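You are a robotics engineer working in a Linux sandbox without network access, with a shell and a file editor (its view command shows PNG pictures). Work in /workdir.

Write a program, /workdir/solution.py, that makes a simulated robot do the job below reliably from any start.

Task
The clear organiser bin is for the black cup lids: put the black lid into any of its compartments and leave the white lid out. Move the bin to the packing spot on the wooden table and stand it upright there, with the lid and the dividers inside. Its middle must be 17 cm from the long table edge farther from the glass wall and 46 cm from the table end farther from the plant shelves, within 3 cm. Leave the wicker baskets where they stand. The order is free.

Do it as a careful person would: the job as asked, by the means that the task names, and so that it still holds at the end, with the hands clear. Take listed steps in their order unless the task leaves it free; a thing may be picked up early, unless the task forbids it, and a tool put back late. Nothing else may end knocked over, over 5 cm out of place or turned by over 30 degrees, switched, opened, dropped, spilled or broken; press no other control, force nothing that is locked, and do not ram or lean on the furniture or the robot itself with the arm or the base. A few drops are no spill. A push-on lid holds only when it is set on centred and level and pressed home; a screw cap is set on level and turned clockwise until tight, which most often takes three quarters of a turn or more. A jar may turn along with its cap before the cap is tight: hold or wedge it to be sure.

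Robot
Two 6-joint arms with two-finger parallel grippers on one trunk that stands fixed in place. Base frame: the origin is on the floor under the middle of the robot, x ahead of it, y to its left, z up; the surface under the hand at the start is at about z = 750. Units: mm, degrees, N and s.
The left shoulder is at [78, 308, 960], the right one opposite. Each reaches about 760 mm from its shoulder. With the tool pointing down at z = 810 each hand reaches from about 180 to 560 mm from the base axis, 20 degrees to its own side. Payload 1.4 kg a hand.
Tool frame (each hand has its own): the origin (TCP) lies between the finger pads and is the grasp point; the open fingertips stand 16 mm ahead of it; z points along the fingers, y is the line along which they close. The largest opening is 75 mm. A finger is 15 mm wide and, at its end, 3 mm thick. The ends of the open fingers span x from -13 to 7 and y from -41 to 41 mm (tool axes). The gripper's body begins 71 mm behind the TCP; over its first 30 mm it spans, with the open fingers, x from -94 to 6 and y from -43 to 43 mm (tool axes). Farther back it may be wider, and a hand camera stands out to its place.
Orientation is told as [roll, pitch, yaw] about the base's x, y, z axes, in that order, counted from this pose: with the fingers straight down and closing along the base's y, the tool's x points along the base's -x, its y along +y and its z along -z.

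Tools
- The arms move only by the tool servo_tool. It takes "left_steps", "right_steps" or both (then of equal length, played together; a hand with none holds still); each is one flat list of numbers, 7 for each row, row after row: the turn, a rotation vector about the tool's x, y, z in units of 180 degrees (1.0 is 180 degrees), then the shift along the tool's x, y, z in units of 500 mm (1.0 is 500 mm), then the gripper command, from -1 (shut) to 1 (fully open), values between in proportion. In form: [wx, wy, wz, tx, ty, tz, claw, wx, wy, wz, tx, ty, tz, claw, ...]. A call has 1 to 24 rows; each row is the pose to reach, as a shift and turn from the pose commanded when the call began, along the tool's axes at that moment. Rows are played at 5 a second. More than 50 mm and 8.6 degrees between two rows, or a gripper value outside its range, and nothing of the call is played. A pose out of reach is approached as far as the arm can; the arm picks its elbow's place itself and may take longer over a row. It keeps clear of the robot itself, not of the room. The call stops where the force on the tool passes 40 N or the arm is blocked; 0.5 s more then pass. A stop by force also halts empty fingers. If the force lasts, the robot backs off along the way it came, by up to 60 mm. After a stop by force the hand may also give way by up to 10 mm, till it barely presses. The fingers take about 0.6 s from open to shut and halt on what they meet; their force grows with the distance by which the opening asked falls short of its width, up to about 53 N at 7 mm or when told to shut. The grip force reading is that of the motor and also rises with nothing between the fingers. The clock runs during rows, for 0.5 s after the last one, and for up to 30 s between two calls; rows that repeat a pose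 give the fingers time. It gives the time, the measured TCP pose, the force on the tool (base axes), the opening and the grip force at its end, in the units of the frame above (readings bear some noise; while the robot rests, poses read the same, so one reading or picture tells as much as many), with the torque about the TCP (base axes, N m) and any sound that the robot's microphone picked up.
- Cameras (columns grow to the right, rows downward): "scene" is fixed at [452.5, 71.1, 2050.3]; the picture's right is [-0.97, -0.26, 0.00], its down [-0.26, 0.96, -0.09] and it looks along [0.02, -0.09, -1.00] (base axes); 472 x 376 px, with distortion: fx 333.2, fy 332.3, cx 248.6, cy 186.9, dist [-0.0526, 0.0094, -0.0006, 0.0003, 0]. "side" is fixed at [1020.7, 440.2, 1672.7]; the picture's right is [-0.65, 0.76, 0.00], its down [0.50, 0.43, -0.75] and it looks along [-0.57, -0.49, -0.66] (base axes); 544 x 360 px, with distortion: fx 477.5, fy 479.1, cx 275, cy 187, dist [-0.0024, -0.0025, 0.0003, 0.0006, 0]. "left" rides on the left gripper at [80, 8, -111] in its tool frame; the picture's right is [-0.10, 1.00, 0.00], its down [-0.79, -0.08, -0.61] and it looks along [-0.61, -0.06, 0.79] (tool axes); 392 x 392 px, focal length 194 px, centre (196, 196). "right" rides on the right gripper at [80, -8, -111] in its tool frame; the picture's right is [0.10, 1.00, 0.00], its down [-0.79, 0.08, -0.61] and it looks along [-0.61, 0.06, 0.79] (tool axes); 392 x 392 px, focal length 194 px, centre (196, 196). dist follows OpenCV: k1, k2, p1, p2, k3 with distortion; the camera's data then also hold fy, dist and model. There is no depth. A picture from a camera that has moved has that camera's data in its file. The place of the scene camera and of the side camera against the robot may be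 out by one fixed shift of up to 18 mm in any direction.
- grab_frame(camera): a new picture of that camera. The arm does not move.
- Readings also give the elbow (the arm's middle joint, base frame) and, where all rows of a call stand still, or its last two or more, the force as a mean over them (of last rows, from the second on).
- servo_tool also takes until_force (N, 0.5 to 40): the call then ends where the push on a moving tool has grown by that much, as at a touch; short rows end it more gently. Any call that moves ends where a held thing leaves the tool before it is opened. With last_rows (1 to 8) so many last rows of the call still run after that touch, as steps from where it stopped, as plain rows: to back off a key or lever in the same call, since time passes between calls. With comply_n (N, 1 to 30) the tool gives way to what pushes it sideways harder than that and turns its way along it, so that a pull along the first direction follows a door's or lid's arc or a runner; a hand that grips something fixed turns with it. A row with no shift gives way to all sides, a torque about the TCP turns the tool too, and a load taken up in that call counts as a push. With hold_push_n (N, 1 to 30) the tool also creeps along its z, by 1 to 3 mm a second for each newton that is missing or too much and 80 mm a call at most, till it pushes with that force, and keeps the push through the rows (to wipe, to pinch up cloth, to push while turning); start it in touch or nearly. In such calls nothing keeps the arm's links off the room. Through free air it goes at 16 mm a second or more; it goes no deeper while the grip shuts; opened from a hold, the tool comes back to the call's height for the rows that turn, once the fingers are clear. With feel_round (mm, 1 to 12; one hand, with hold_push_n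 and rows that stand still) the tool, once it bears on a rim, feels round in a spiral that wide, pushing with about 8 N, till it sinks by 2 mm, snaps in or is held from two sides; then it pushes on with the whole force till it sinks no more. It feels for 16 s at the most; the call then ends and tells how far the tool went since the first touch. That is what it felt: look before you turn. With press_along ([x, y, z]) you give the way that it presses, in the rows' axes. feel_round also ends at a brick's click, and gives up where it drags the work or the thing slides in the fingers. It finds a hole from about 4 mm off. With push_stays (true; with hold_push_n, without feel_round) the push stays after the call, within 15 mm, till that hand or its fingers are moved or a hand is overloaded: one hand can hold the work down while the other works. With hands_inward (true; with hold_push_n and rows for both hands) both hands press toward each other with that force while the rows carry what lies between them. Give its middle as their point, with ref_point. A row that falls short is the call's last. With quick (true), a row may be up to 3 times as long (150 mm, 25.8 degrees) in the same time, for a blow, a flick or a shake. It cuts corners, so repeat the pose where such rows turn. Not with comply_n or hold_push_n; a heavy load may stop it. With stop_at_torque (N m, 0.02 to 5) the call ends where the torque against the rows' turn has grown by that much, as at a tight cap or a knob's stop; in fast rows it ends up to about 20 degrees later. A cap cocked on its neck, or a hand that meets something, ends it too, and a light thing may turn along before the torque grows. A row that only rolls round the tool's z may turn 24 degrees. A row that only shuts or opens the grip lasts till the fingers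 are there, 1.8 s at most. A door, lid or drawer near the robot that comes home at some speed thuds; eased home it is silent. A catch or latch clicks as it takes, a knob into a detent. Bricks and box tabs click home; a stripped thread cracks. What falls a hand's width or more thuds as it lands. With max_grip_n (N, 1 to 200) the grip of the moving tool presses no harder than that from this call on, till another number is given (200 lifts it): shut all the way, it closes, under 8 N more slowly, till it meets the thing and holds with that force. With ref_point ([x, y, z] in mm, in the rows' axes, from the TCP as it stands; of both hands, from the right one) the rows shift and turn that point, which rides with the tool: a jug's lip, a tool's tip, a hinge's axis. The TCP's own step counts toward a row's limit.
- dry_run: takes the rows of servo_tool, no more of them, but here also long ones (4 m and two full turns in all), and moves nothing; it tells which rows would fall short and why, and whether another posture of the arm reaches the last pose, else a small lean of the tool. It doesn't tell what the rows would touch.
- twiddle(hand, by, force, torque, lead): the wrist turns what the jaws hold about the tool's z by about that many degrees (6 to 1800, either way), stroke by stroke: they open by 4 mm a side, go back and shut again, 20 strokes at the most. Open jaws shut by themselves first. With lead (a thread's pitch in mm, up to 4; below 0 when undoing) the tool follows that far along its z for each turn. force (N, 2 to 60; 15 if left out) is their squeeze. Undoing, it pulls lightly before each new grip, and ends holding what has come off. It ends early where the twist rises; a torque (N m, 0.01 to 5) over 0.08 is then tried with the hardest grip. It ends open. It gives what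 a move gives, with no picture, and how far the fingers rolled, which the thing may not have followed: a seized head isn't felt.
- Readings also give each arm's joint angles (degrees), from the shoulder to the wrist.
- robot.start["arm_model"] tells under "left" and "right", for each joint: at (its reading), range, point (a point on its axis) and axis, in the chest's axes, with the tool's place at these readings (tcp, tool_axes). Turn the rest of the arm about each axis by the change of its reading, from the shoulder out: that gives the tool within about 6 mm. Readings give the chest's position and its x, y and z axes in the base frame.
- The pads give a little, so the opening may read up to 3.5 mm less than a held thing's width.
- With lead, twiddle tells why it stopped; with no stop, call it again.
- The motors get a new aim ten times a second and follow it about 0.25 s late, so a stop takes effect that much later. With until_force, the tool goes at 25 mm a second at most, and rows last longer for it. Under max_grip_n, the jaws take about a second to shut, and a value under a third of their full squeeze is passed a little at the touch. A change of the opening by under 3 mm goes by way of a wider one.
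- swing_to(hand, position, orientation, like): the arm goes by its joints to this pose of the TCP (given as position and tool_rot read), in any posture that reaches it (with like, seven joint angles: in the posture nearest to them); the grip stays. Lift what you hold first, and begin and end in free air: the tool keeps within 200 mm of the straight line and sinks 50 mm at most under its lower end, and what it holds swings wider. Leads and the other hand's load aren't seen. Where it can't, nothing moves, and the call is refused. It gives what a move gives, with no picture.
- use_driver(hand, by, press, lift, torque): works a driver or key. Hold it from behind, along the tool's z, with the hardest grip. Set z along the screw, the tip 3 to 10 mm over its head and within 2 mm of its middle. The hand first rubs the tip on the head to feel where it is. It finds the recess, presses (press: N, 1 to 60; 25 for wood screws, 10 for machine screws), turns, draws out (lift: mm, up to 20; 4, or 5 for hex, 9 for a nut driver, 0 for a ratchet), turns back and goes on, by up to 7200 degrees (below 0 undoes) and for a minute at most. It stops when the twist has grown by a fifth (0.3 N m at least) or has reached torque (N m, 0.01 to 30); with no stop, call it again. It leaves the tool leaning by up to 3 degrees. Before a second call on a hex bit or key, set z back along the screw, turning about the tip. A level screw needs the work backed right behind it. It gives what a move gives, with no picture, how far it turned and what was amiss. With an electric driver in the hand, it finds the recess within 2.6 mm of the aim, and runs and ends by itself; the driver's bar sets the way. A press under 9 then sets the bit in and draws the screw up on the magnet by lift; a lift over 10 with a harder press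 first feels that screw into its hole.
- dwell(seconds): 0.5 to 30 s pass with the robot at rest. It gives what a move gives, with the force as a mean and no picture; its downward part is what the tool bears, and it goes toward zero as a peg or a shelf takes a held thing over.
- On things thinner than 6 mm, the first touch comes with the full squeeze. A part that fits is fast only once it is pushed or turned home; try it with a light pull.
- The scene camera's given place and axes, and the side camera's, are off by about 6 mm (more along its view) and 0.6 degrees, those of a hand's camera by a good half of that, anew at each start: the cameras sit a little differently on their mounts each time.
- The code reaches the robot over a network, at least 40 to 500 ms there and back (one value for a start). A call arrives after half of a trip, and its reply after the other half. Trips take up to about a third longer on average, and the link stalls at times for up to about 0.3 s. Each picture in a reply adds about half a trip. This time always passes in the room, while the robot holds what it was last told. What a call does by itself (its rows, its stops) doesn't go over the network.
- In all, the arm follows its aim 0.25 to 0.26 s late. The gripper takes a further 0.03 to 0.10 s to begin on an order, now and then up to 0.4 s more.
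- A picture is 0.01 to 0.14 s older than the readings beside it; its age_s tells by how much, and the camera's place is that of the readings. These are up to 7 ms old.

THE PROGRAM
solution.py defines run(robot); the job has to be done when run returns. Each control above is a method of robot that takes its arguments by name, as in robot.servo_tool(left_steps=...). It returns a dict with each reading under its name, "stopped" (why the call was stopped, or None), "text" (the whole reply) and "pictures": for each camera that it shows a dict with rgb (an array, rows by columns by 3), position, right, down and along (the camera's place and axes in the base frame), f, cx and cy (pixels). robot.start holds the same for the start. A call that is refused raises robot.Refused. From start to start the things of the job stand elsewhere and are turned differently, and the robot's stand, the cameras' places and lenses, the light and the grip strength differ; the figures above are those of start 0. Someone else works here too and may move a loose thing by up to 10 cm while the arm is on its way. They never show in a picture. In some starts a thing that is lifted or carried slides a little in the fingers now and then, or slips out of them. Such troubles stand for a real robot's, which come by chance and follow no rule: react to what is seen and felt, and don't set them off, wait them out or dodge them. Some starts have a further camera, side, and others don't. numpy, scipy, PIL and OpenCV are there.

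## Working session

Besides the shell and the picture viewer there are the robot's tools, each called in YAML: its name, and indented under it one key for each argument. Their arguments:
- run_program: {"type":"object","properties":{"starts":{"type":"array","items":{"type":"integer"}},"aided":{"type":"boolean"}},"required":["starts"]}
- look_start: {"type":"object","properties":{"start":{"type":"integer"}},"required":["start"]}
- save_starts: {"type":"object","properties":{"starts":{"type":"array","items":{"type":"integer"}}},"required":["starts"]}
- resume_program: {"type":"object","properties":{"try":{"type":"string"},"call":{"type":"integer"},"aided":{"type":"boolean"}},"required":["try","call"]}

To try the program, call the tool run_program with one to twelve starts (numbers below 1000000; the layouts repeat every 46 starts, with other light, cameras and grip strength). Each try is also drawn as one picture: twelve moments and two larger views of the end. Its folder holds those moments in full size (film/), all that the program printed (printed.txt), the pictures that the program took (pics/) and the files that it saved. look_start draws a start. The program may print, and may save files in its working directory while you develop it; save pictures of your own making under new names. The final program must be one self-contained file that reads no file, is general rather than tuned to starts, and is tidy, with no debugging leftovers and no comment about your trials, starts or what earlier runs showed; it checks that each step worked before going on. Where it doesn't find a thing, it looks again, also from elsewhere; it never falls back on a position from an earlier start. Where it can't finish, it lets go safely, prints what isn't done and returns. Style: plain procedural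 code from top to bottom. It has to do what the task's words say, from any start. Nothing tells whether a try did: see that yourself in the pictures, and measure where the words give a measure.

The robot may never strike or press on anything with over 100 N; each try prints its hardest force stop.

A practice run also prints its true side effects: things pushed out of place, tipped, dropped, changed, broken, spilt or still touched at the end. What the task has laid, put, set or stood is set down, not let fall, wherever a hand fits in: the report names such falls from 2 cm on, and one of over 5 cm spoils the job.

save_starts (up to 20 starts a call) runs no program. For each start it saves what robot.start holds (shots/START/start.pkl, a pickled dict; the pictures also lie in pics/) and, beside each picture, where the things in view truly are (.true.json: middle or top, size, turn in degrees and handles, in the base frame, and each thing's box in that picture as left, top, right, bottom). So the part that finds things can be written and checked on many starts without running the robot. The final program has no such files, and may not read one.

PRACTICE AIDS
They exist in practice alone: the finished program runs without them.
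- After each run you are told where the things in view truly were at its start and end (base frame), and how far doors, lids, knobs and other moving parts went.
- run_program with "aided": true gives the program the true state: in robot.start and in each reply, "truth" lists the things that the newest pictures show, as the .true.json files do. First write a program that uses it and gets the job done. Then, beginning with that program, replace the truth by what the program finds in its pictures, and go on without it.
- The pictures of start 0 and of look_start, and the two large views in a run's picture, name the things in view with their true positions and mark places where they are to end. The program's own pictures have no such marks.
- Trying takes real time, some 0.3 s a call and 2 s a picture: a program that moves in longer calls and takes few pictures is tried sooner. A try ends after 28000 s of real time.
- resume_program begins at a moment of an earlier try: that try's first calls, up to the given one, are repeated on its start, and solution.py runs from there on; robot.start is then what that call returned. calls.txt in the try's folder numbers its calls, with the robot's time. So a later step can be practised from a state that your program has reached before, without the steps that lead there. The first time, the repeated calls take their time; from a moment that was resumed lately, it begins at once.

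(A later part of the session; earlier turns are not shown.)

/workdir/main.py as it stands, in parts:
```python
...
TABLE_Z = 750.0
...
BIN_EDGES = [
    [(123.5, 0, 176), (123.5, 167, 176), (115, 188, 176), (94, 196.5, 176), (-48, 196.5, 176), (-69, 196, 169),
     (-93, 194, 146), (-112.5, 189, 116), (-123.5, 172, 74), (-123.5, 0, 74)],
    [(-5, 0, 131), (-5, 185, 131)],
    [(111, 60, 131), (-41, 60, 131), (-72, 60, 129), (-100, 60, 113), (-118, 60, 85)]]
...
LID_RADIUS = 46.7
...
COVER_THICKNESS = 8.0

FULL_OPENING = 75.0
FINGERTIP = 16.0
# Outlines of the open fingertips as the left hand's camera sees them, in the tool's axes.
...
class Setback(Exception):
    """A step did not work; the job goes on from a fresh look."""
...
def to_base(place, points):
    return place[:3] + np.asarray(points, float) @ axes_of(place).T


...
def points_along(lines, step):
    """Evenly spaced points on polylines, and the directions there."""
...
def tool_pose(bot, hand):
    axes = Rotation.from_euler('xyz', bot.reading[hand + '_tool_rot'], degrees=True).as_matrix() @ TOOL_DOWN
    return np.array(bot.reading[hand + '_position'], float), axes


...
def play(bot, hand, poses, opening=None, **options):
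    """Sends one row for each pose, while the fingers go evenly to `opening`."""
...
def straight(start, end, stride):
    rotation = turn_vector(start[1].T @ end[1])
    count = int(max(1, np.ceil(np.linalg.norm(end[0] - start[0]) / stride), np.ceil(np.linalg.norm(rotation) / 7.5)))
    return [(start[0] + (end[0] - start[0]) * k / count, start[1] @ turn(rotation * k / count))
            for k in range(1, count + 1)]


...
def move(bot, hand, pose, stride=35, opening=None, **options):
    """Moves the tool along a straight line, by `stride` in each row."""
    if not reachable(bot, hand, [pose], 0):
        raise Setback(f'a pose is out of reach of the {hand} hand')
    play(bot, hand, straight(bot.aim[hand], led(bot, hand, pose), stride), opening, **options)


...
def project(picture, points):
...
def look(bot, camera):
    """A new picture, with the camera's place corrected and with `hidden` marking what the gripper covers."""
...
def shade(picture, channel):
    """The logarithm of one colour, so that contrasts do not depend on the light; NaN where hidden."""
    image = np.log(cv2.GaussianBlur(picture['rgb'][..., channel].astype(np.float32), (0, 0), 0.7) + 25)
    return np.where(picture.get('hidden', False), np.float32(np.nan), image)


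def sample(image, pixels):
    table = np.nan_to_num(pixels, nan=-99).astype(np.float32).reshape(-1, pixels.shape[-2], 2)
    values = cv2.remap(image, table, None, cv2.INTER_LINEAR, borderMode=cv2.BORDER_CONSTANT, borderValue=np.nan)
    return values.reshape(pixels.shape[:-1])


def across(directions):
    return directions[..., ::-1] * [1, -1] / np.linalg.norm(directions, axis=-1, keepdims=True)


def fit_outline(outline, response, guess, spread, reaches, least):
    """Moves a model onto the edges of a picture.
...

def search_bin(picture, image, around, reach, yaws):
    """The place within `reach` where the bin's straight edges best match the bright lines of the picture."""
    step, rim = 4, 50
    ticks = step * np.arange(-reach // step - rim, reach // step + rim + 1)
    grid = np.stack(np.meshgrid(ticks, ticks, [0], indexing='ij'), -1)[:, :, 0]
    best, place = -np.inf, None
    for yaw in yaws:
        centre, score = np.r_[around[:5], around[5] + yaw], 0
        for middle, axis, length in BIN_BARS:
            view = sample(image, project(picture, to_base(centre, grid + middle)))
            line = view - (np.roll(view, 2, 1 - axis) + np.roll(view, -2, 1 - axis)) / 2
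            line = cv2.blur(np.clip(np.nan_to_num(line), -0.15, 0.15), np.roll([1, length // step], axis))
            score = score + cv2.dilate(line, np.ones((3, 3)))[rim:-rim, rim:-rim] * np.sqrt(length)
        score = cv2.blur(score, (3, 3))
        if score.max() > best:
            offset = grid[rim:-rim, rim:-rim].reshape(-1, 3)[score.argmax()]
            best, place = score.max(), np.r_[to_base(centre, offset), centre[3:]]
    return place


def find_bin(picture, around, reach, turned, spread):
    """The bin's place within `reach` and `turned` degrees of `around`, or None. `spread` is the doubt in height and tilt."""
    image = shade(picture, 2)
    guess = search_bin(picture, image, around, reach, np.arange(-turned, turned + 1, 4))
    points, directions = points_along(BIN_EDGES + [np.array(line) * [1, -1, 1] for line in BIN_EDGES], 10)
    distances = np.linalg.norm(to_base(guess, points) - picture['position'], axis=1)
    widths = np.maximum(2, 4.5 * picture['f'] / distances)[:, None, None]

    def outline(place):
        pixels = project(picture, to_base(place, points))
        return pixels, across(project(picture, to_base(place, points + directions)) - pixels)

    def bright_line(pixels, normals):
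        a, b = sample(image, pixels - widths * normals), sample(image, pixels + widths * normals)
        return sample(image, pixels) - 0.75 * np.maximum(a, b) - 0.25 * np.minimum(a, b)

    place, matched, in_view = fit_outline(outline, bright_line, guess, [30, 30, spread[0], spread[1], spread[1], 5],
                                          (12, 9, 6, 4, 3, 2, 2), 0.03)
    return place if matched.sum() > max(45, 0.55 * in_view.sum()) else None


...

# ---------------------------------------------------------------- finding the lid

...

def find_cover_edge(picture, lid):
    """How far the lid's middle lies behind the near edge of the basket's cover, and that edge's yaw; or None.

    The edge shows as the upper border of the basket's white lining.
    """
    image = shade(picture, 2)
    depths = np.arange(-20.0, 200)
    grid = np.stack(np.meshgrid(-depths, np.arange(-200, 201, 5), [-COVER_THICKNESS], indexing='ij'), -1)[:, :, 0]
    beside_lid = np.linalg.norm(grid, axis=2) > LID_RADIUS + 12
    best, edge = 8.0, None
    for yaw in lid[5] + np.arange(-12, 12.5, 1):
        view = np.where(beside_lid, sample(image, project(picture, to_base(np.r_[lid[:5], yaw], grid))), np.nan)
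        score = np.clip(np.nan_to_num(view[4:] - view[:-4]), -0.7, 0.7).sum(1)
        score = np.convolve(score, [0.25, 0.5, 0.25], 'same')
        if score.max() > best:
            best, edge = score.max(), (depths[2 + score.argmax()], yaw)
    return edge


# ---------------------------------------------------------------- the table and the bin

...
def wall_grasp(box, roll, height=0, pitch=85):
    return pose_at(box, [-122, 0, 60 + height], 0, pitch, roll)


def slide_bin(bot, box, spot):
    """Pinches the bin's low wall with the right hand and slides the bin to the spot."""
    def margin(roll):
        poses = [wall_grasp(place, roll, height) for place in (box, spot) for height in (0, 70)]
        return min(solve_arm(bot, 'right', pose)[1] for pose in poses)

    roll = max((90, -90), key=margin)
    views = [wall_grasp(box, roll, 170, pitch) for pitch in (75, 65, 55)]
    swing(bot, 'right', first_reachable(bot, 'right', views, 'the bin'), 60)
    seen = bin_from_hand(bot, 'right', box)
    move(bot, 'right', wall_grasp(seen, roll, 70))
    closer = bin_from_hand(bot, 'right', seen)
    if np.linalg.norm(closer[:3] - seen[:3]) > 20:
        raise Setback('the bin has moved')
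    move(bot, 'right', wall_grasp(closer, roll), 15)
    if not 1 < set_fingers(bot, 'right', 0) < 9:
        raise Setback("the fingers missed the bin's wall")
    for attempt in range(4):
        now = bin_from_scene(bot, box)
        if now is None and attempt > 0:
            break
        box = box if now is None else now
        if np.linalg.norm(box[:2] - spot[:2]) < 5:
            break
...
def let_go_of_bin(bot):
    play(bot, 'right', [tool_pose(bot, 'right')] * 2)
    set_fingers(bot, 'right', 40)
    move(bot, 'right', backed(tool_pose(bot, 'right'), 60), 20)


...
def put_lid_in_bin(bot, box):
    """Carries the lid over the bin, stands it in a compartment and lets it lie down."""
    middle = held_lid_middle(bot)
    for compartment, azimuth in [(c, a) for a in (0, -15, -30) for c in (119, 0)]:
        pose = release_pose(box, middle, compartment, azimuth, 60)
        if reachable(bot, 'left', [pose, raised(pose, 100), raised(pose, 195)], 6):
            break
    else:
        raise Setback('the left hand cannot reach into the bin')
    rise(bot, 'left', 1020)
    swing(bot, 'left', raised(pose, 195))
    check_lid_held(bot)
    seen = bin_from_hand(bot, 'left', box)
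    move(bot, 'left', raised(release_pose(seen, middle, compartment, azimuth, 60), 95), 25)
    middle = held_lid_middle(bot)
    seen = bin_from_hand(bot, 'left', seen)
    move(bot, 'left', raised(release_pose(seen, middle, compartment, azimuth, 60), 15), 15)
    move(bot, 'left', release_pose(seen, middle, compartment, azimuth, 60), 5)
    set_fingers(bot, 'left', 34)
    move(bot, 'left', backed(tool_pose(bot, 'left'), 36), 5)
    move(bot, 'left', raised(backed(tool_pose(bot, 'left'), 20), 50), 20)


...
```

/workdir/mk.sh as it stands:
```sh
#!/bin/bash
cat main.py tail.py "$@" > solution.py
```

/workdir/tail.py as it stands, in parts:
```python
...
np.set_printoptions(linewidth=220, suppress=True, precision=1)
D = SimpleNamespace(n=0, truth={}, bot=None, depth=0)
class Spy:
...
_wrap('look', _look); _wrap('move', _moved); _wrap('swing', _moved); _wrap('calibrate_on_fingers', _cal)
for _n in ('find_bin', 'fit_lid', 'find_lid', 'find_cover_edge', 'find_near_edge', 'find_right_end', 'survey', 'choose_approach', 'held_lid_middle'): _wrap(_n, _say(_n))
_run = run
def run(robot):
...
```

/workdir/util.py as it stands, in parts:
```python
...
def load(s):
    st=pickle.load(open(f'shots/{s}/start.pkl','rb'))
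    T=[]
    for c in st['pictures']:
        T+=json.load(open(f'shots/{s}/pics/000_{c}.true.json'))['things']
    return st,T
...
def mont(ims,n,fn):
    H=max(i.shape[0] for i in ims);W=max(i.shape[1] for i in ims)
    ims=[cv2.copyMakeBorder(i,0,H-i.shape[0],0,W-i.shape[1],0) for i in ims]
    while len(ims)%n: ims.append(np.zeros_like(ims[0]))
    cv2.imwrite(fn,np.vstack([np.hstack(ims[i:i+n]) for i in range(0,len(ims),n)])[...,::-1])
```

View /workdir/v/a.png

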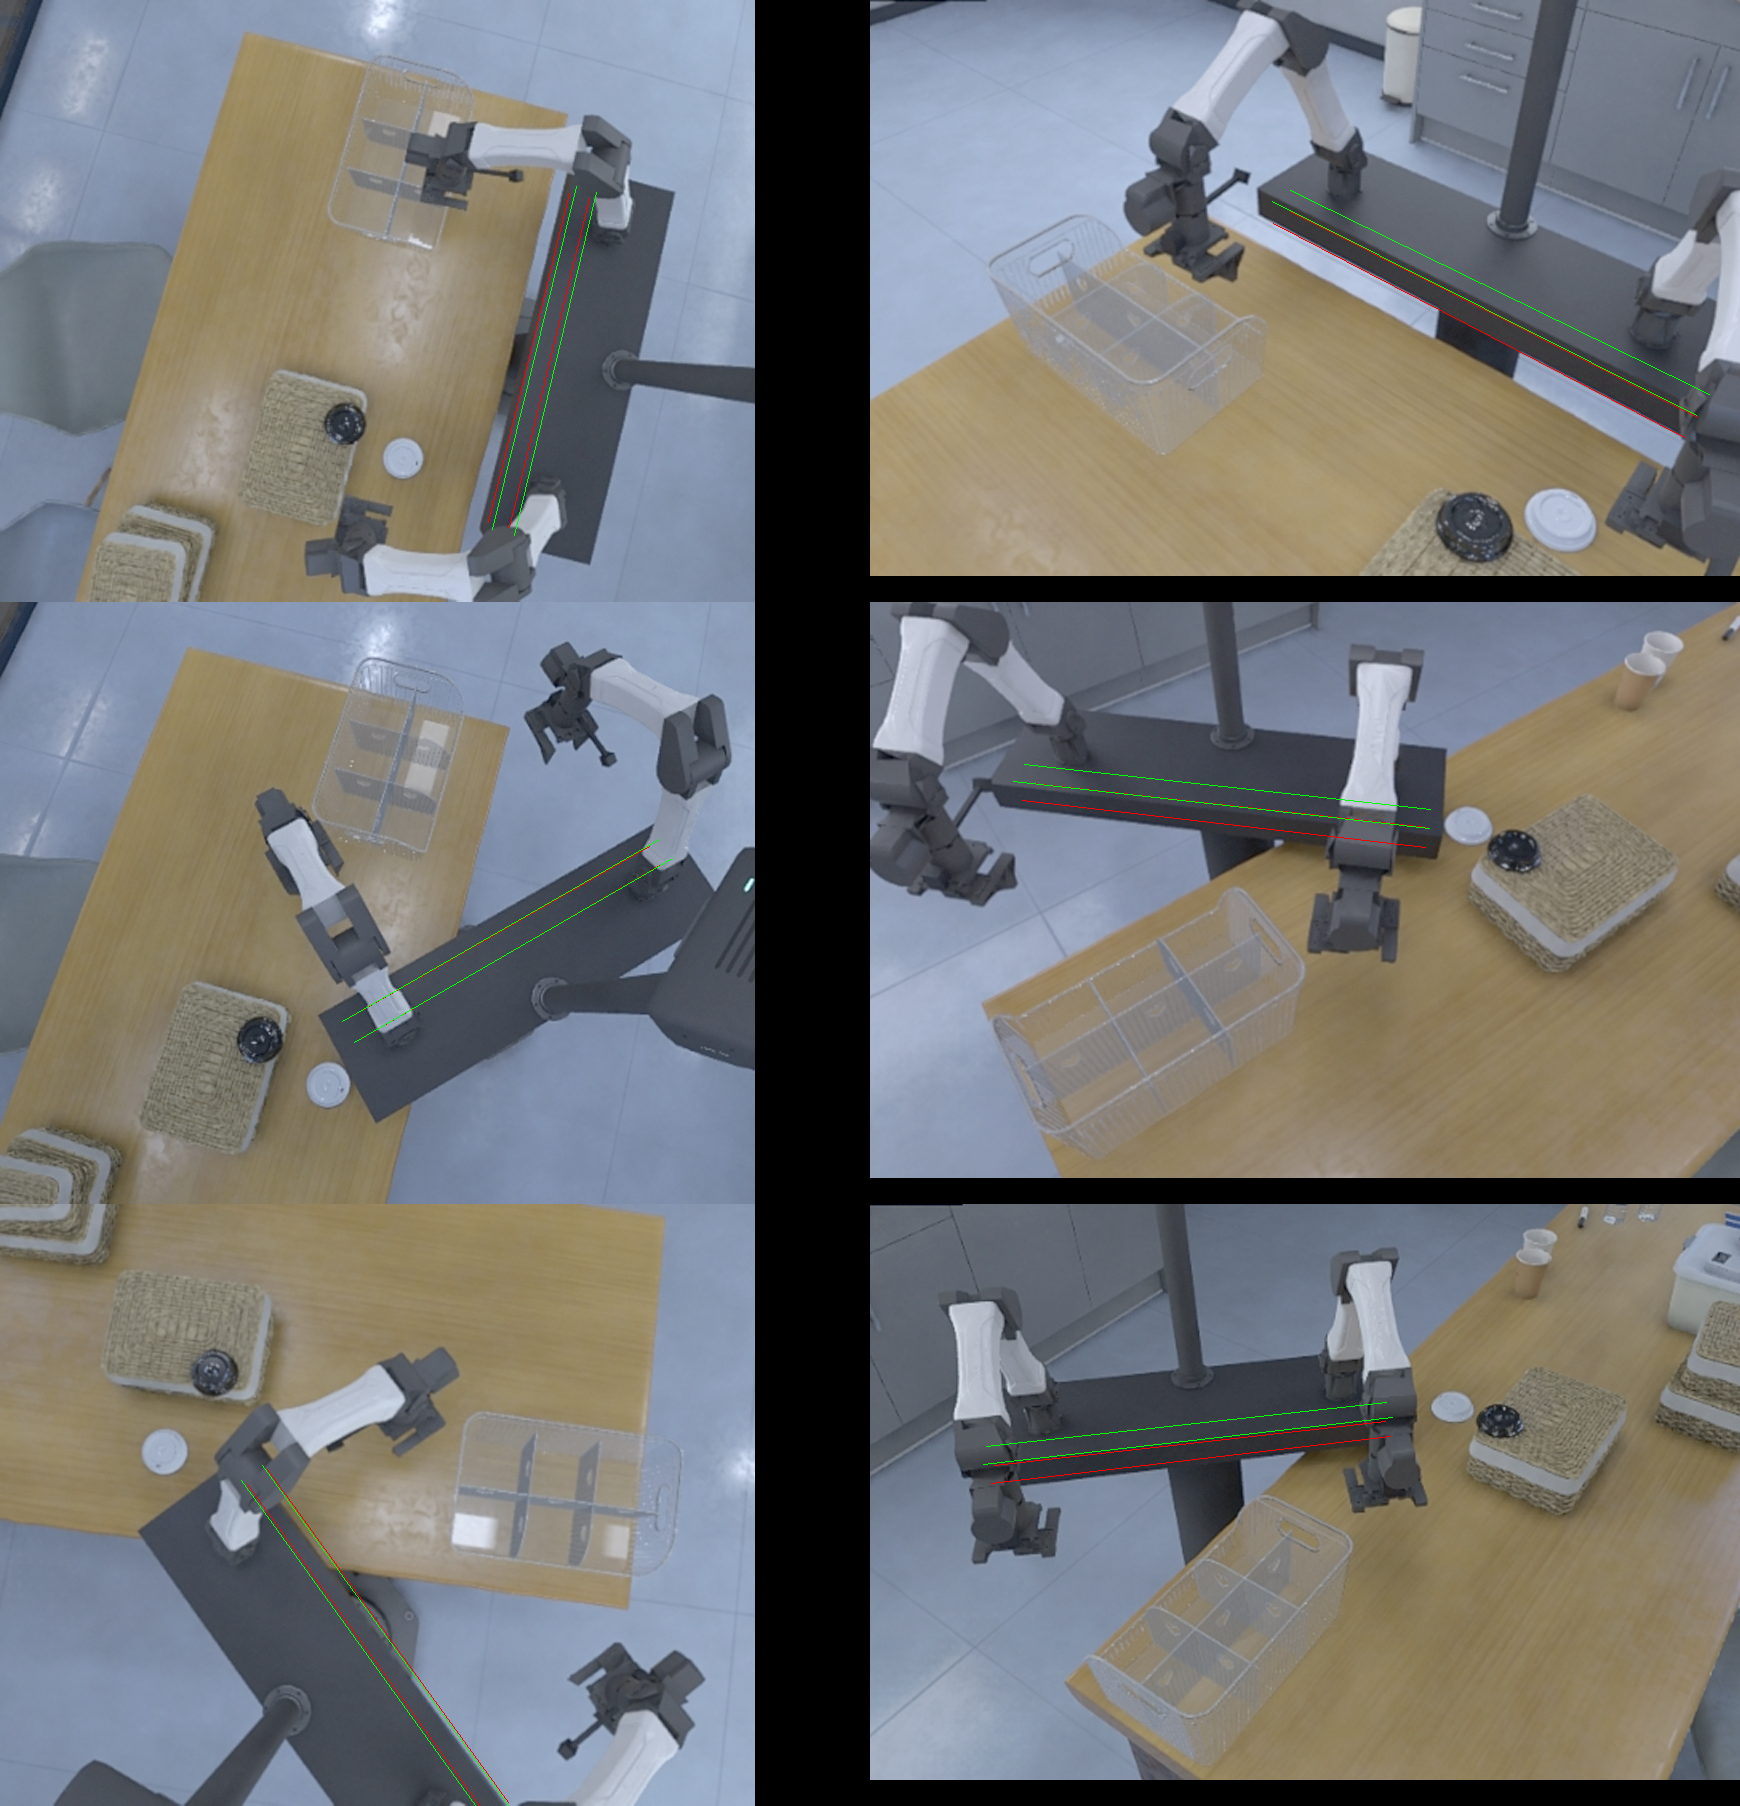

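```bash
cd /workdir && grep -n "find_lid\|fit_lid\|cover\|Setback" runs/009_start9/printed.txt runs/009_start12/printed.txt | cut -c1-170 | head -40; cat > t31.py <<'E'
from util import *
import glob
fs=['runs/009_start9/g041_left.pkl']+sorted(glob.glob('runs/009_start12/g*_left.pkl'))[:1]
ims=[]
for f in fs:
    d=pickle.load(open(f,'rb')); ims.append(cv2.resize(d['pic']['rgb'],None,fx=2,fy=2,interpolation=cv2.INTER_CUBIC))
mont(ims,2,'v/a.png')
E
python t31.py
```

```text
runs/009_start9/printed.txt:20:    8 find_lid [179.4 594.8 860.    0.    0.   46.1]
runs/009_start9/printed.txt:27:Setback: the right hand does not see the bin
runs/009_start9/printed.txt:33:    15 find_lid [180.7 590.1 870.    0.    0.   46.1]
runs/009_start9/printed.txt:40:Setback: the right hand does not see the bin
runs/009_start9/printed.txt:46:    22 find_lid [179.4 594.8 860.    0.    0.   46.1]
runs/009_start9/printed.txt:72:    39 find_lid [178.6 594.3 860.    0.    0.   46.1]
runs/009_start9/printed.txt:76:    41 find_lid [203.2 590.1 860.    0.    0.   46.1]
runs/009_start9/printed.txt:77:    41 fit_lid [212.8 595.1 844.5  -1.2   1.6  46.1]
runs/009_start9/printed.txt:78:    41 find_cover_edge None
runs/009_start9/printed.txt:79:Setback: the left hand does not see the basket's edge
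runs/009_start9/printed.txt:83:    43 find_lid [179.2 594.6 860.    0.    0.   46.1]
runs/009_start9/printed.txt:87:    45 find_lid [203.1 589.4 860.    0.    0.   46.1]
runs/009_start9/printed.txt:88:    45 fit_lid [212.6 595.  844.1  -1.4   1.4  46.1]
runs/009_start9/printed.txt:89:    45 find_cover_edge None
runs/009_start9/printed.txt:90:Setback: the left hand does not see the basket's edge
runs/009_start9/printed.txt:94:    47 find_lid [178.6 594.3 860.    0.    0.   46.1]
runs/009_start9/printed.txt:98:    49 find_lid [203.  590.  860.    0.    0.   46.1]
runs/009_start9/printed.txt:99:    49 fit_lid [212.9 595.1 843.8  -1.3   1.5  46.1]
runs/009_start9/printed.txt:100:    49 find_cover_edge None
runs/009_start9/printed.txt:101:Setback: the left hand does not see the basket's edge
runs/009_start12/printed.txt:20:    8 find_lid [498.4 229.7 870.    0.    0.    0.1]
runs/009_start12/printed.txt:44:    23 find_lid [498.4 229.7 870.    0.    0.    0.1]
runs/009_start12/printed.txt:48:    25 find_lid [513.2 225.5 850.    0.    0.    0.1]
runs/009_start12/printed.txt:49:    25 fit_lid [521.3 218.5 833.9   0.4   2.9   0.1]
runs/009_start12/printed.txt:50:    25 find_cover_edge None
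runs/009_start12/printed.txt:51:Setback: the left hand does not see the basket's edge
runs/009_start12/printed.txt:55:    27 find_lid [498.5 229.6 870.    0.    0.    0.1]
runs/009_start12/printed.txt:59:    29 find_lid [518.7 222.3 840.    0.    0.    0.1]
runs/009_start12/printed.txt:60:    29 fit_lid [521.4 218.9 833.5   0.8   2.2   0.1]
runs/009_start12/printed.txt:61:    29 find_cover_edge None
runs/009_start12/printed.txt:62:Setback: the left hand does not see the basket's edge
runs/009_start12/printed.txt:66:    31 find_lid [498.4 229.7 870.    0.    0.    0.1]
runs/009_start12/printed.txt:70:    33 find_lid [512.2 225.1 850.    0.    0.    0.1]
runs/009_start12/printed.txt:71:    33 fit_lid [521.1 218.9 834.6   0.7   2.5   0.1]
runs/009_start12/printed.txt:72:    33 find_cover_edge None
runs/009_start12/printed.txt:73:Setback: the left hand does not see the basket's edge
runs/009_start12/printed.txt:77:    35 find_lid [498.5 229.6 870.    0.    0.    0.1]
runs/009_start12/printed.txt:81:    37 find_lid [512.7 225.7 850.    0.    0.    0.1]
runs/009_start12/printed.txt:82:    37 fit_lid [521.4 219.  833.4   0.9   2.5   0.1]
runs/009_start12/printed.txt:83:    37 find_cover_edge None
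```

View /workdir/v/a.png

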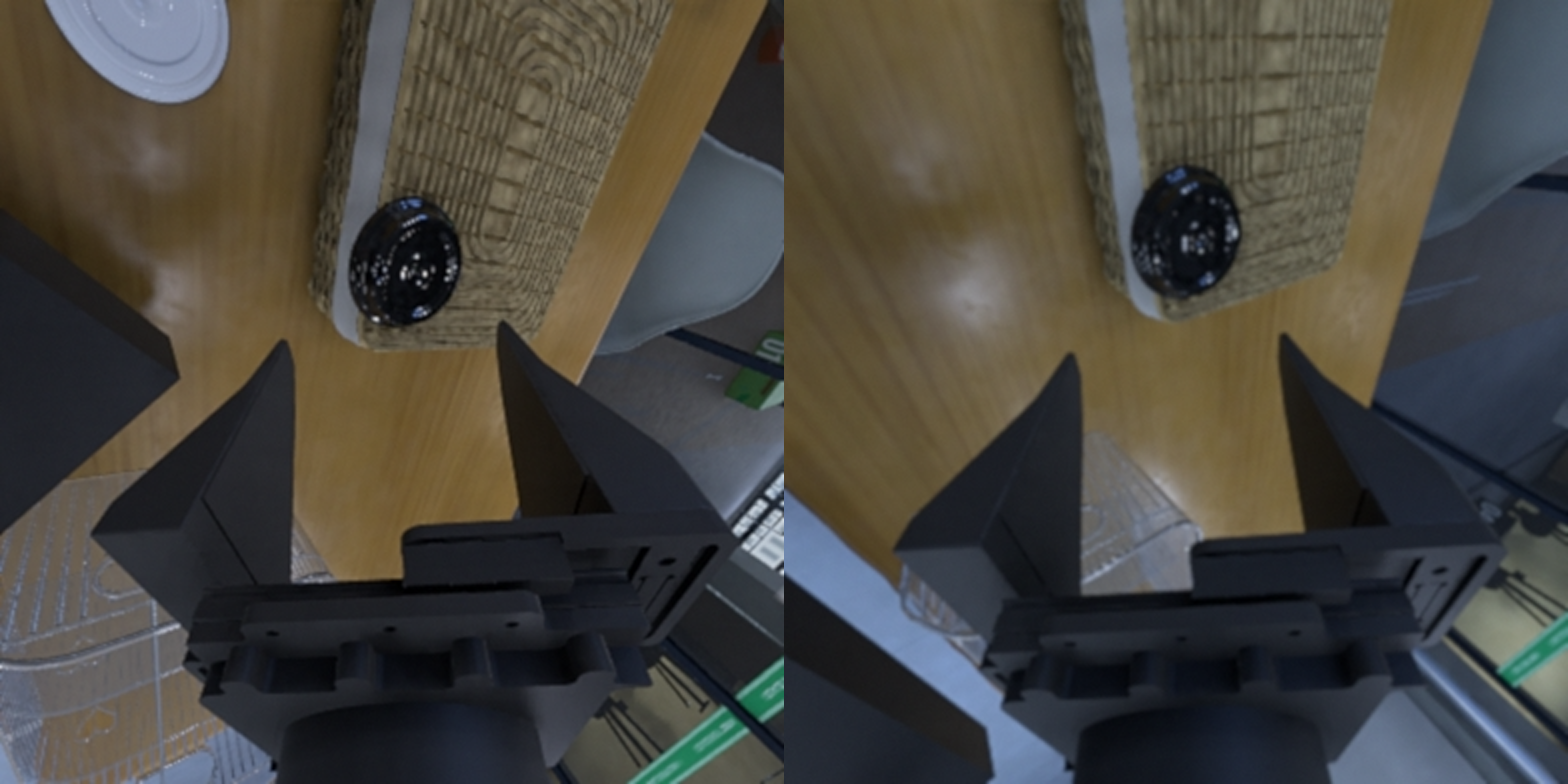

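```bash
cd /workdir && cat > t32.py <<'E'
from util import mont
import glob,pickle
exec(open('main.py').read())
np.set_printoptions(linewidth=220, suppress=True, precision=1)
ims=[]
for f,lid in (('runs/009_start9/g041_left.pkl',[212.8,595.1,844.5,-1.2,1.6,46.1]),('runs/009_start12/g025_left.pkl',[521.3,218.5,833.9,0.4,2.9,0.1])):
    d=pickle.load(open(f,'rb')); picture=d['pic']; lid=np.array(lid)
    image = shade(picture, 2)
    depths = np.arange(-20.0, 200)
    grid = np.stack(np.meshgrid(-depths, np.arange(-200, 201, 5), [-COVER_THICKNESS], indexing='ij'), -1)[:, :, 0]
    beside_lid = np.linalg.norm(grid, axis=2) > LID_RADIUS + 12
    for yaw in lid[5] + np.arange(-12, 12.5, 2):
        view = np.where(beside_lid, sample(image, project(picture, to_base(np.r_[lid[:5], yaw], grid))), np.nan)
        score = np.clip(np.nan_to_num(view[4:] - view[:-4]), -0.7, 0.7).sum(1)
        print(yaw,score.max(),depths[2+score.argmax()],score.min(),depths[2+score.argmin()])
    view = np.where(beside_lid, sample(image, project(picture, to_base(lid, grid))), np.nan)
    ims.append(cv2.resize(np.dstack([np.uint8(np.nan_to_num((view-3.2)*120).clip(0,255))]*3),None,fx=10,fy=2,interpolation=0))
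mont(ims,2,'v/a.png')
E
python t32.py
```

```text
34.1 3.9978688 142.0 -4.8888454 73.0
36.1 3.292873 140.0 -5.8717413 72.0
38.1 3.969639 137.0 -5.957595 67.0
40.1 4.6208086 135.0 -5.873844 59.0
42.1 4.442124 132.0 -7.7931657 59.0
44.1 3.9790947 77.0 -9.01509 56.0
46.1 4.727488 29.0 -12.664923 53.0
48.1 5.110444 26.0 -12.493368 50.0
50.1 4.2523694 23.0 -10.029982 47.0
52.1 3.2665591 19.0 -7.7996063 44.0
54.1 2.7858875 111.0 -6.5189657 40.0
56.1 2.5882504 107.0 -6.525989 164.0
58.1 2.471953 101.0 -6.8642626 165.0
-11.9 1.7578716 44.0 -4.4444866 69.0
-9.9 2.0922914 37.0 -5.096755 66.0
-7.9 2.7618537 82.0 -5.5730658 57.0
-5.9 3.8089693 79.0 -6.9377117 57.0
-3.9 4.126488 75.0 -8.033346 54.0
-1.9 4.455826 28.0 -10.222027 51.0
0.1 5.2783284 25.0 -10.426924 48.0
2.1 4.225769 22.0 -8.634722 45.0
4.1 3.5477448 18.0 -6.071475 41.0
6.1 3.281344 14.0 -4.8042016 37.0
8.1 3.005547 11.0 -4.126157 38.0
10.1 2.3150768 11.0 -3.0387797 42.0
12.1 2.2131948 124.0 -2.7283854 30.0
```

View /workdir/v/a.png

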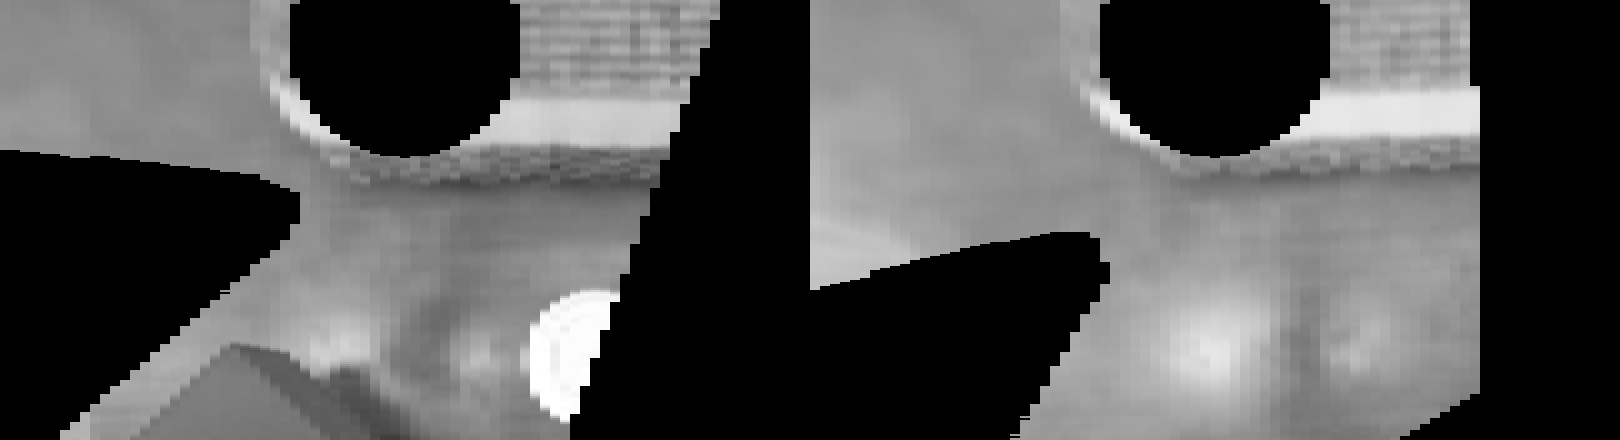

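```bash
cd /workdir && cat > t33.py <<'E'
from util import mont
import glob,pickle
exec(open('main.py').read())
np.set_printoptions(linewidth=220, suppress=True, precision=1)
def fit_bin(picture,guess,spread,reaches=(12, 9, 6, 4, 3, 2, 2)):
    image = shade(picture, 2)
    points, directions = points_along(BIN_EDGES + [np.array(line) * [1, -1, 1] for line in BIN_EDGES], 10)
    distances = np.linalg.norm(to_base(guess, points) - picture['position'], axis=1)
    widths = np.maximum(2, 4.5 * picture['f'] / distances)[:, None, None]
    def outline(place):
        pixels = project(picture, to_base(place, points))
        return pixels, across(project(picture, to_base(place, points + directions)) - pixels)
    def bright_line(pixels, normals):
        a, b = sample(image, pixels - widths * normals), sample(image, pixels + widths * normals)
        return sample(image, pixels) - 0.75 * np.maximum(a, b) - 0.25 * np.minimum(a, b)
    place, matched, in_view = fit_outline(outline, bright_line, guess, [30, 30, spread[0], spread[1], spread[1], 5],reaches, 0.03)
    return place,matched,in_view,outline(place)[0]
ims=[]
for r in ('3','9','12','29'):
    fs=sorted(glob.glob(f'runs/009_start{r}/g*_right.pkl'))[:4]
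    prev=None
    for f in fs:
        d=pickle.load(open(f,'rb')); p=d['pic']; t=d['truth']['clear organiser bin']
        true=np.array([*t['centre'][:2],750,0,0,t['yaw']+90])
        g=search_bin(p,shade(p,2),true,130,np.arange(-12,13,4))
        a,m,v,px=fit_bin(p,g,(15,4))
        print(f,d['reading']['right_position'],'wide',a-true,m.sum(),v.sum())
        if prev is not None:
            a,m,v,px=fit_bin(p,prev,(15,4)); print('     follow',a-true,m.sum(),v.sum())
        prev=a
        im=cv2.resize(p['rgb'],None,fx=1.2,fy=1.2)
        for q,mm,vv in zip(px,m,v):
            if vv: cv2.circle(im,tuple(np.int32(q*1.2)),1,(0,255,0) if mm else (255,0,0),-1)
        ims.append(im)
mont(ims,4,'v/a.png')
E
python t33.py
```

```text
runs/009_start3/g009_right.pkl [308.7, -342.7, 1098.3] wide [ -6.6  -1.8 -14.5   1.3   3.1  -3.1] 177 177
runs/009_start3/g013_right.pkl [383.4, -179.4, 981.7] wide [ -9.6 -14.8 -13.7  -0.5   3.   -2.9] 122 126
     follow [ -9.5 -14.7 -13.8  -0.4   3.1  -2.8] 122 126
runs/009_start3/g015_right.pkl [395.4, -185.1, 872.6] wide [ 6.3 95.9 -7.5 -1.5 -1.6 -3.5] 44 59
     follow [ -6.3 -16.1  -9.6  -1.1   2.9  -3.5] 57 57
runs/009_start3/g020_right.pkl [383.6, -179.6, 983.5] wide [ -9.9 -14.4 -13.5  -0.3   3.1  -2.8] 123 128
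     follow [-10.  -14.4 -13.4  -0.3   3.2  -2.8] 123 128
runs/009_start9/g010_right.pkl [477.7, -72.0, 982.0] wide [-5.1  5.5  4.6  1.  -0.1  2.8] 110 122
runs/009_start9/g012_right.pkl [496.9, -81.0, 882.8] wide [-12.    2.7   4.3  -0.2   1.5   2.3] 41 66
     follow [-5.1  1.3  5.7  1.7  0.2  2.4] 53 66
runs/009_start9/g017_right.pkl [481.2, -71.3, 983.2] wide [-4.8  4.1  4.6  0.8  0.   2.6] 110 121
     follow [-4.6  4.4  4.4  0.9  0.   2.6] 110 121
runs/009_start9/g019_right.pkl [501.9, -79.8, 884.7] wide [-13.2   7.1   5.6   1.1   0.    2.4] 44 68
     follow [-6.1  1.6  5.8  2.   0.3  2.7] 52 68
runs/009_start12/g010_right.pkl [453.0, -114.6, 980.3] wide [-1.2 -0.2 -2.5 -0.4  0.5  0.4] 116 122
runs/009_start12/g012_right.pkl [470.8, -124.3, 879.2] wide [-1.7 -0.5 -1.1 -0.7  0.3  0.1] 61 62
     follow [-1.9 -0.2 -1.4 -0.6  0.5  0.1] 62 63
runs/009_start29/g010_right.pkl [512.1, -56.1, 984.4] wide [-2.3 -6.1  7.6 -1.   0.2  1.9] 106 106
runs/009_start29/g012_right.pkl [485.1, -64.6, 891.8] wide [-3.  -1.   8.7 -0.7  0.2  2.2] 65 65
     follow [-3.2 -1.   8.7 -0.7  0.3  2.2] 65 65
```

View /workdir/v/a.png

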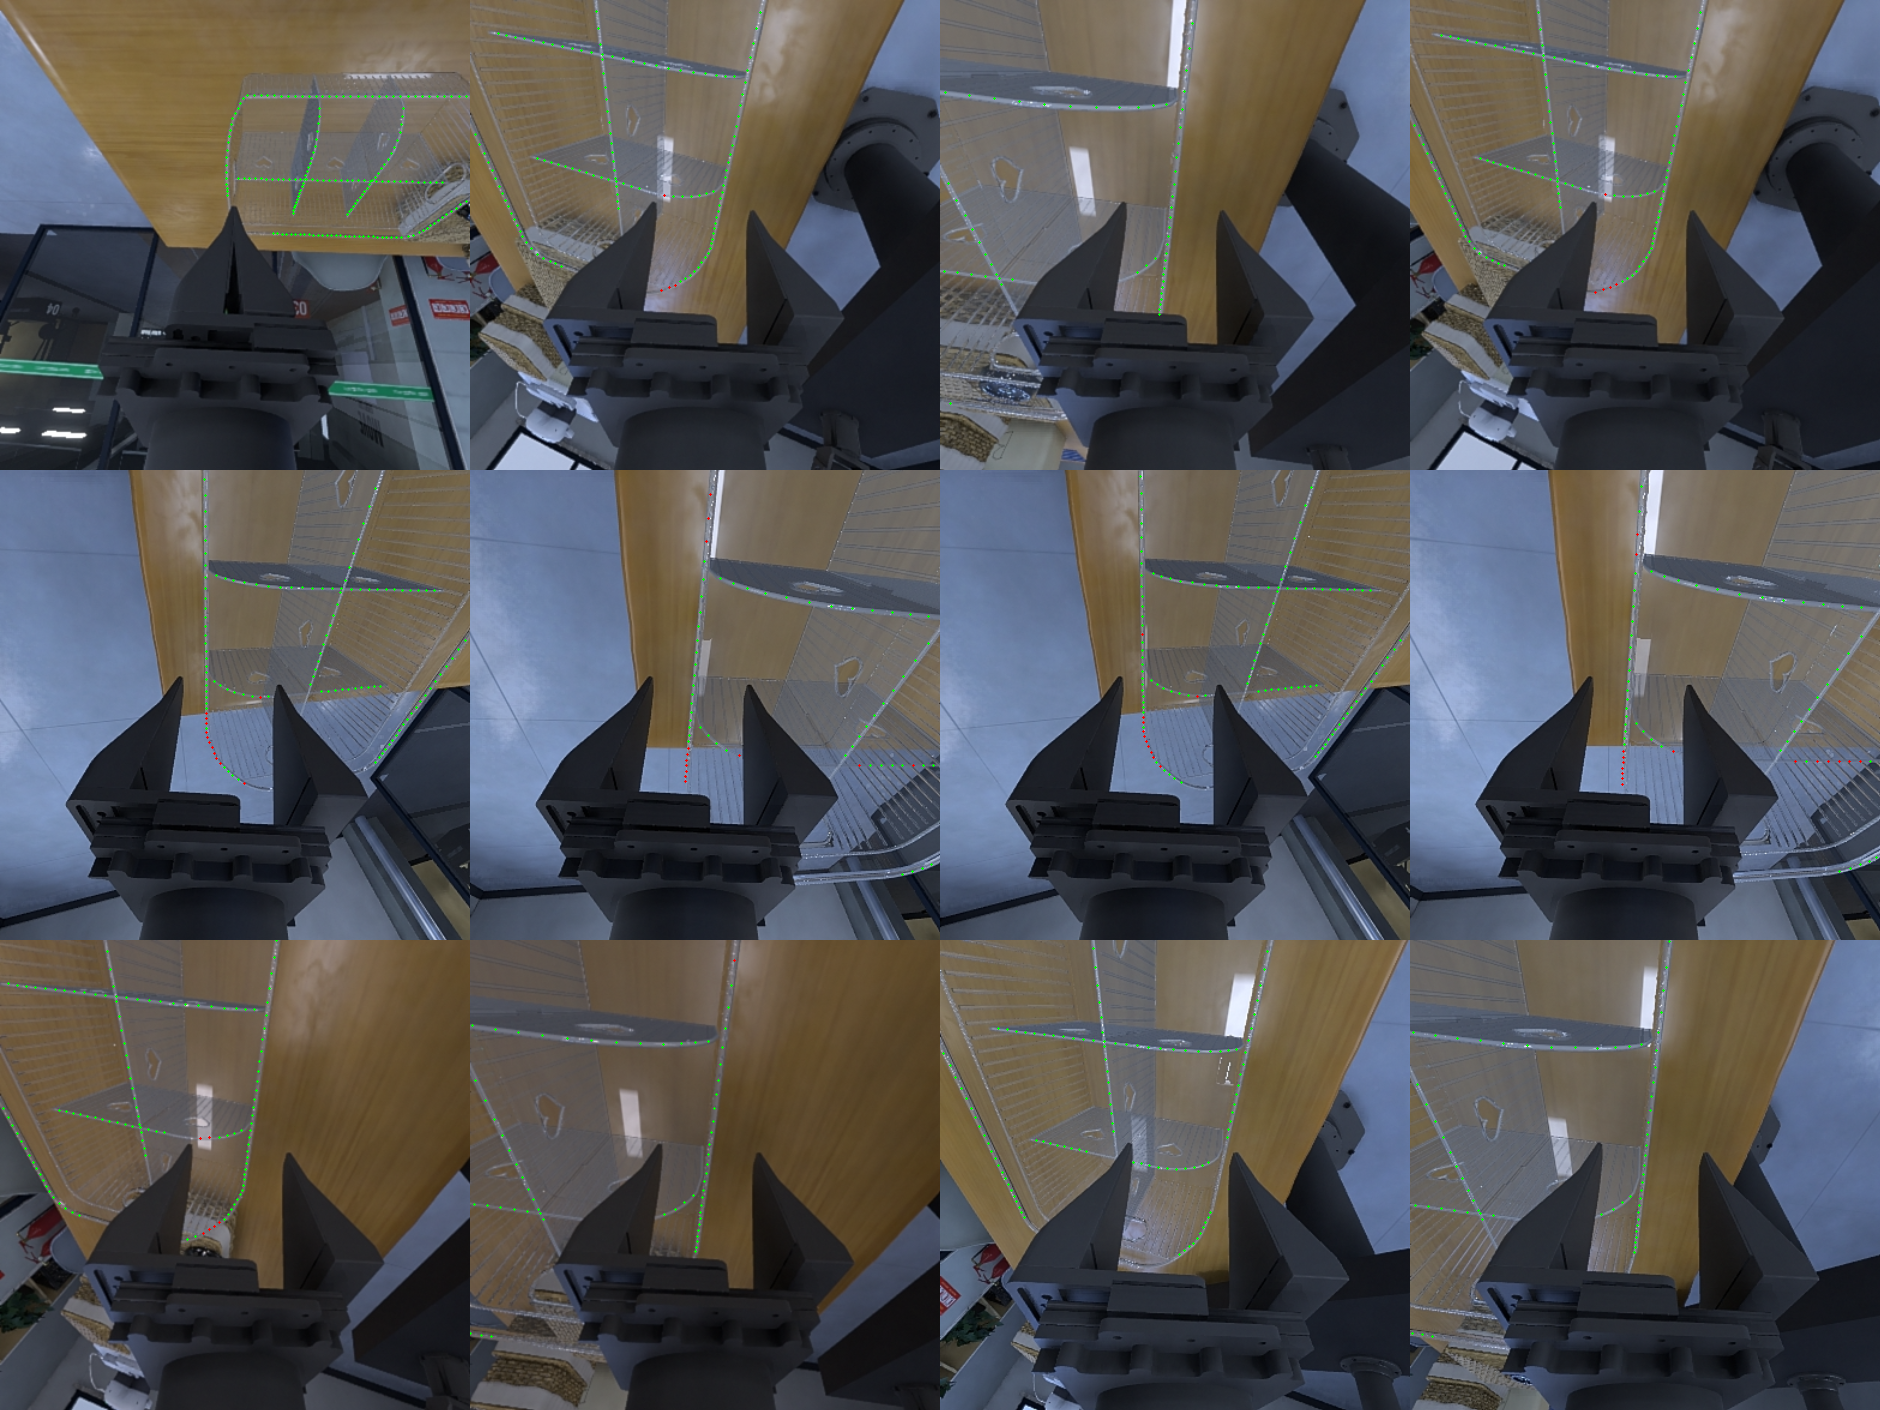

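```bash
cd /workdir && python - <<'E'
s=open('main.py').read()
a=s.index("def find_bin(picture, around"); b=s.index("# ---------------------------------------------------------------- finding the lid")
s=s[:a]+'''def fit_bin(picture, guess, spread):
    """The bin's place near `guess`, or None. `spread` is the doubt in height and in tilt."""
    image = shade(picture, 2)
    points, directions = points_along(BIN_EDGES + [np.array(line) * [1, -1, 1] for line in BIN_EDGES], 10)
    distances = np.linalg.norm(to_base(guess, points) - picture['position'], axis=1)
    widths = np.maximum(2, 4.5 * picture['f'] / distances)[:, None, None]

    def outline(place):
        pixels = project(picture, to_base(place, points))
        return pixels, across(project(picture, to_base(place, points + directions)) - pixels)

    def bright_line(pixels, normals):
        a, b = sample(image, pixels - widths * normals), sample(image, pixels + widths * normals)
        return sample(image, pixels) - 0.75 * np.maximum(a, b) - 0.25 * np.minimum(a, b)

    place, matched, in_view = fit_outline(outline, bright_line, guess, [30, 30, spread[0], spread[1], spread[1], 5],
                                          (12, 9, 6, 4, 3, 2, 2), 0.03)
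    lengthwise = np.abs(directions[:, 1]) > 0.7
    clear = all(matched[part].sum() > max(10, 0.5 * in_view[part].sum()) for part in (lengthwise, ~lengthwise))
    return place if clear else None


def find_bin(picture, around, reach, turned, spread):
    """The bin's place within `reach` and `turned` degrees of `around`, or None."""
    return fit_bin(picture, search_bin(picture, around, reach, np.arange(-turned, turned + 1, 4)), spread)


def bin_from_scene(bot, around, reach=130, turned=12):
    return find_bin(look(bot, 'scene'), np.r_[around[:2], TABLE_Z, 0, 0, around[5]], reach, turned, (4, 0.3))


def bin_from_hand(bot, hand, around):
    """The bin's place as this arm's readings have it, their errors included."""
    place = find_bin(look(bot, hand), around, 60, 12, (15, 4))
    if place is None:
        raise Setback(f'the {hand} hand does not see the bin')
    return place


def follow_bin(picture, box):
    """The bin's place from a closer picture of the same hand."""
    now = fit_bin(picture, box, (10, 2))
    if now is None or np.linalg.norm(now[:3] - box[:3]) > 25:
        raise Setback('the bin is not where it was')
    return now


'''+s[b:]
s=s.replace('''def search_bin(picture, image, around, reach, yaws):
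    """The place within `reach` where the bin's straight edges best match the bright lines of the picture."""
    step, rim = 4, 50
''','''def search_bin(picture, around, reach, yaws):
    """The place within `reach` where the bin's straight edges best match the bright lines of the picture."""
    image, step, rim = shade(picture, 2), 4, 50
''')
a=s.index("def find_cover_edge"); b=s.index("# ---------------------------------------------------------------- the table and the bin")
s=s[:a]+'''def find_cover_edge(picture, lid):
    """How far the lid's middle lies behind the near edge of the basket's cover, and that edge's yaw; or None.

    The edge shows as the upper border of the basket's white lining.
    """
    whiteness = shade(picture, 2) - 0.7 * shade(picture, 0)
    depths = np.arange(-20.0, 200)
    grid = np.stack(np.meshgrid(-depths, np.arange(-200, 201, 5), [-COVER_THICKNESS], indexing='ij'), -1)[:, :, 0]
    beside_lid = np.linalg.norm(grid, axis=2) > LID_RADIUS + 12
    best, edge = 1.5, None
    for yaw in lid[5] + np.arange(-12, 12.5, 1):
        view = np.where(beside_lid, sample(whiteness, project(picture, to_base(np.r_[lid[:5], yaw], grid))), np.nan)
        score = np.clip(np.nan_to_num(view[4:] - view[:-4]), -0.4, 0.4).sum(1)
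        score = np.convolve(score, [0.25, 0.5, 0.25], 'same')
        if score.max() > best:
            best, edge = score.max(), (depths[2 + score.argmax()], yaw)
    return edge


'''+s[b:]
s=s.replace('''    closer = bin_from_hand(bot, 'right', seen)
    if np.linalg.norm(closer[:3] - seen[:3]) > 20:
        raise Setback('the bin has moved')
    move(bot, 'right', wall_grasp(closer, roll), 15)
''','''    seen = follow_bin(look(bot, 'right'), seen)
    spot = clear_of_robot(spot, seen[0] - box[0])
    move(bot, 'right', wall_grasp(seen, roll), 15)
''')
s=s.replace('''def slide_bin(bot, box, spot):''','''def clear_of_robot(spot, shift):
    """The spot, turned as far as needed for the bin to stay clear of the robot's plate, which may overhang the table."""
    spot = spot.copy()
    corners = np.array([(-124, 172, 0), (-120, 184, 0), (-112, 190, 0)])
    while abs(spot[5]) > 2 and to_base(spot, corners * [1, np.sign(spot[5]), 1])[:, 0].min() + shift < PLATE_FRONT + 15:
        spot[5] -= np.sign(spot[5])
    return spot


def slide_bin(bot, box, spot):''')
s=s.replace("for place in (box, spot) for height in (0, 70)]","for place in (box, clear_of_robot(spot, 0)) for height in (0, 70)]")
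s=s.replace("FULL_OPENING = 75.0\n","PLATE_FRONT = 165.0                 # of the plate that carries the arms\nFULL_OPENING = 75.0\n")
s=s.replace("    play(bot, 'right', [tool_pose(bot, 'right')] * 2)\n","    play(bot, 'right', straight(bot.aim['right'], tool_pose(bot, 'right'), 10))\n")
s=s.replace("    seen = bin_from_hand(bot, 'left', seen)\n","    seen = follow_bin(look(bot, 'left'), seen)\n")
s=s.replace("for c in (119, 0)]","for c in (119, 0, -119)]")
open('main.py','w').write(s)
t=open('tail.py').read()
t=t.replace("D = SimpleNamespace(","import builtins\n_log = open('log.txt', 'w', buffering=1)\ndef dprint(*a): builtins.print(*a, file=_log)\nD = SimpleNamespace(")
t=t.replace(" print("," dprint(").replace("builtins. dprint","builtins.print").replace("dprint(*a): builtins.dprint","dprint(*a): builtins.print")
t=t.replace("_run = run","def print(*a):\n    dprint(*a); builtins.print(*a)\n_run = run")
t=t.replace("('find_bin', 'fit_lid'","('fit_bin', 'clear_of_robot', 'fit_lid'")
open('tail.py','w').write(t)
E
grep -n "print" tail.py | cut -c1-120
cat > t34.py <<'E'
import glob,pickle
exec(open('main.py').read())
np.set_printoptions(linewidth=220, suppress=True, precision=1)
for f,lid in (('runs/009_start9/g041_left.pkl',[212.8,595.1,844.5,-1.2,1.6,46.1]),('runs/009_start12/g025_left.pkl',[521.3,218.5,833.9,0.4,2.9,0.1])):
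    d=pickle.load(open(f,'rb')); print(find_cover_edge(d['pic'],np.array(lid)))
E
python t34.py; ./mk.sh
```

```text
5:np.set_printoptions(linewidth=220, suppress=True, precision=1)
8:def dprint(*a): builtins.print(*a, file=_log)
20:                if o is None or np.linalg.norm(np.array(o['centre']) - t['centre']) > 1.5 or abs(o['tilt'] - t['tilt'
25:        dprint('%3d' % D.n, '%.0fs' % rep['time'], sys._getframe(2).f_code.co_name, h, len(kw[h + '_steps']) // 7, 'p
38:def _say(name): return lambda r, a: dprint('    %d' % D.n, name, r)
40:    p = tool_pose(a[0], a[1]); dprint('        err', p[0] - a[2][0], turn_vector(p[1] @ a[2][1].T))
41:def _cal(r, a): dprint('    shift', a[0].camera_shift['left'], round(a[0].finger_match, 2))
44:def print(*a):
45:    dprint(*a); builtins.print(*a)
(np.float64(27.0), np.float64(47.1))
(np.float64(25.0), np.float64(0.1))
```

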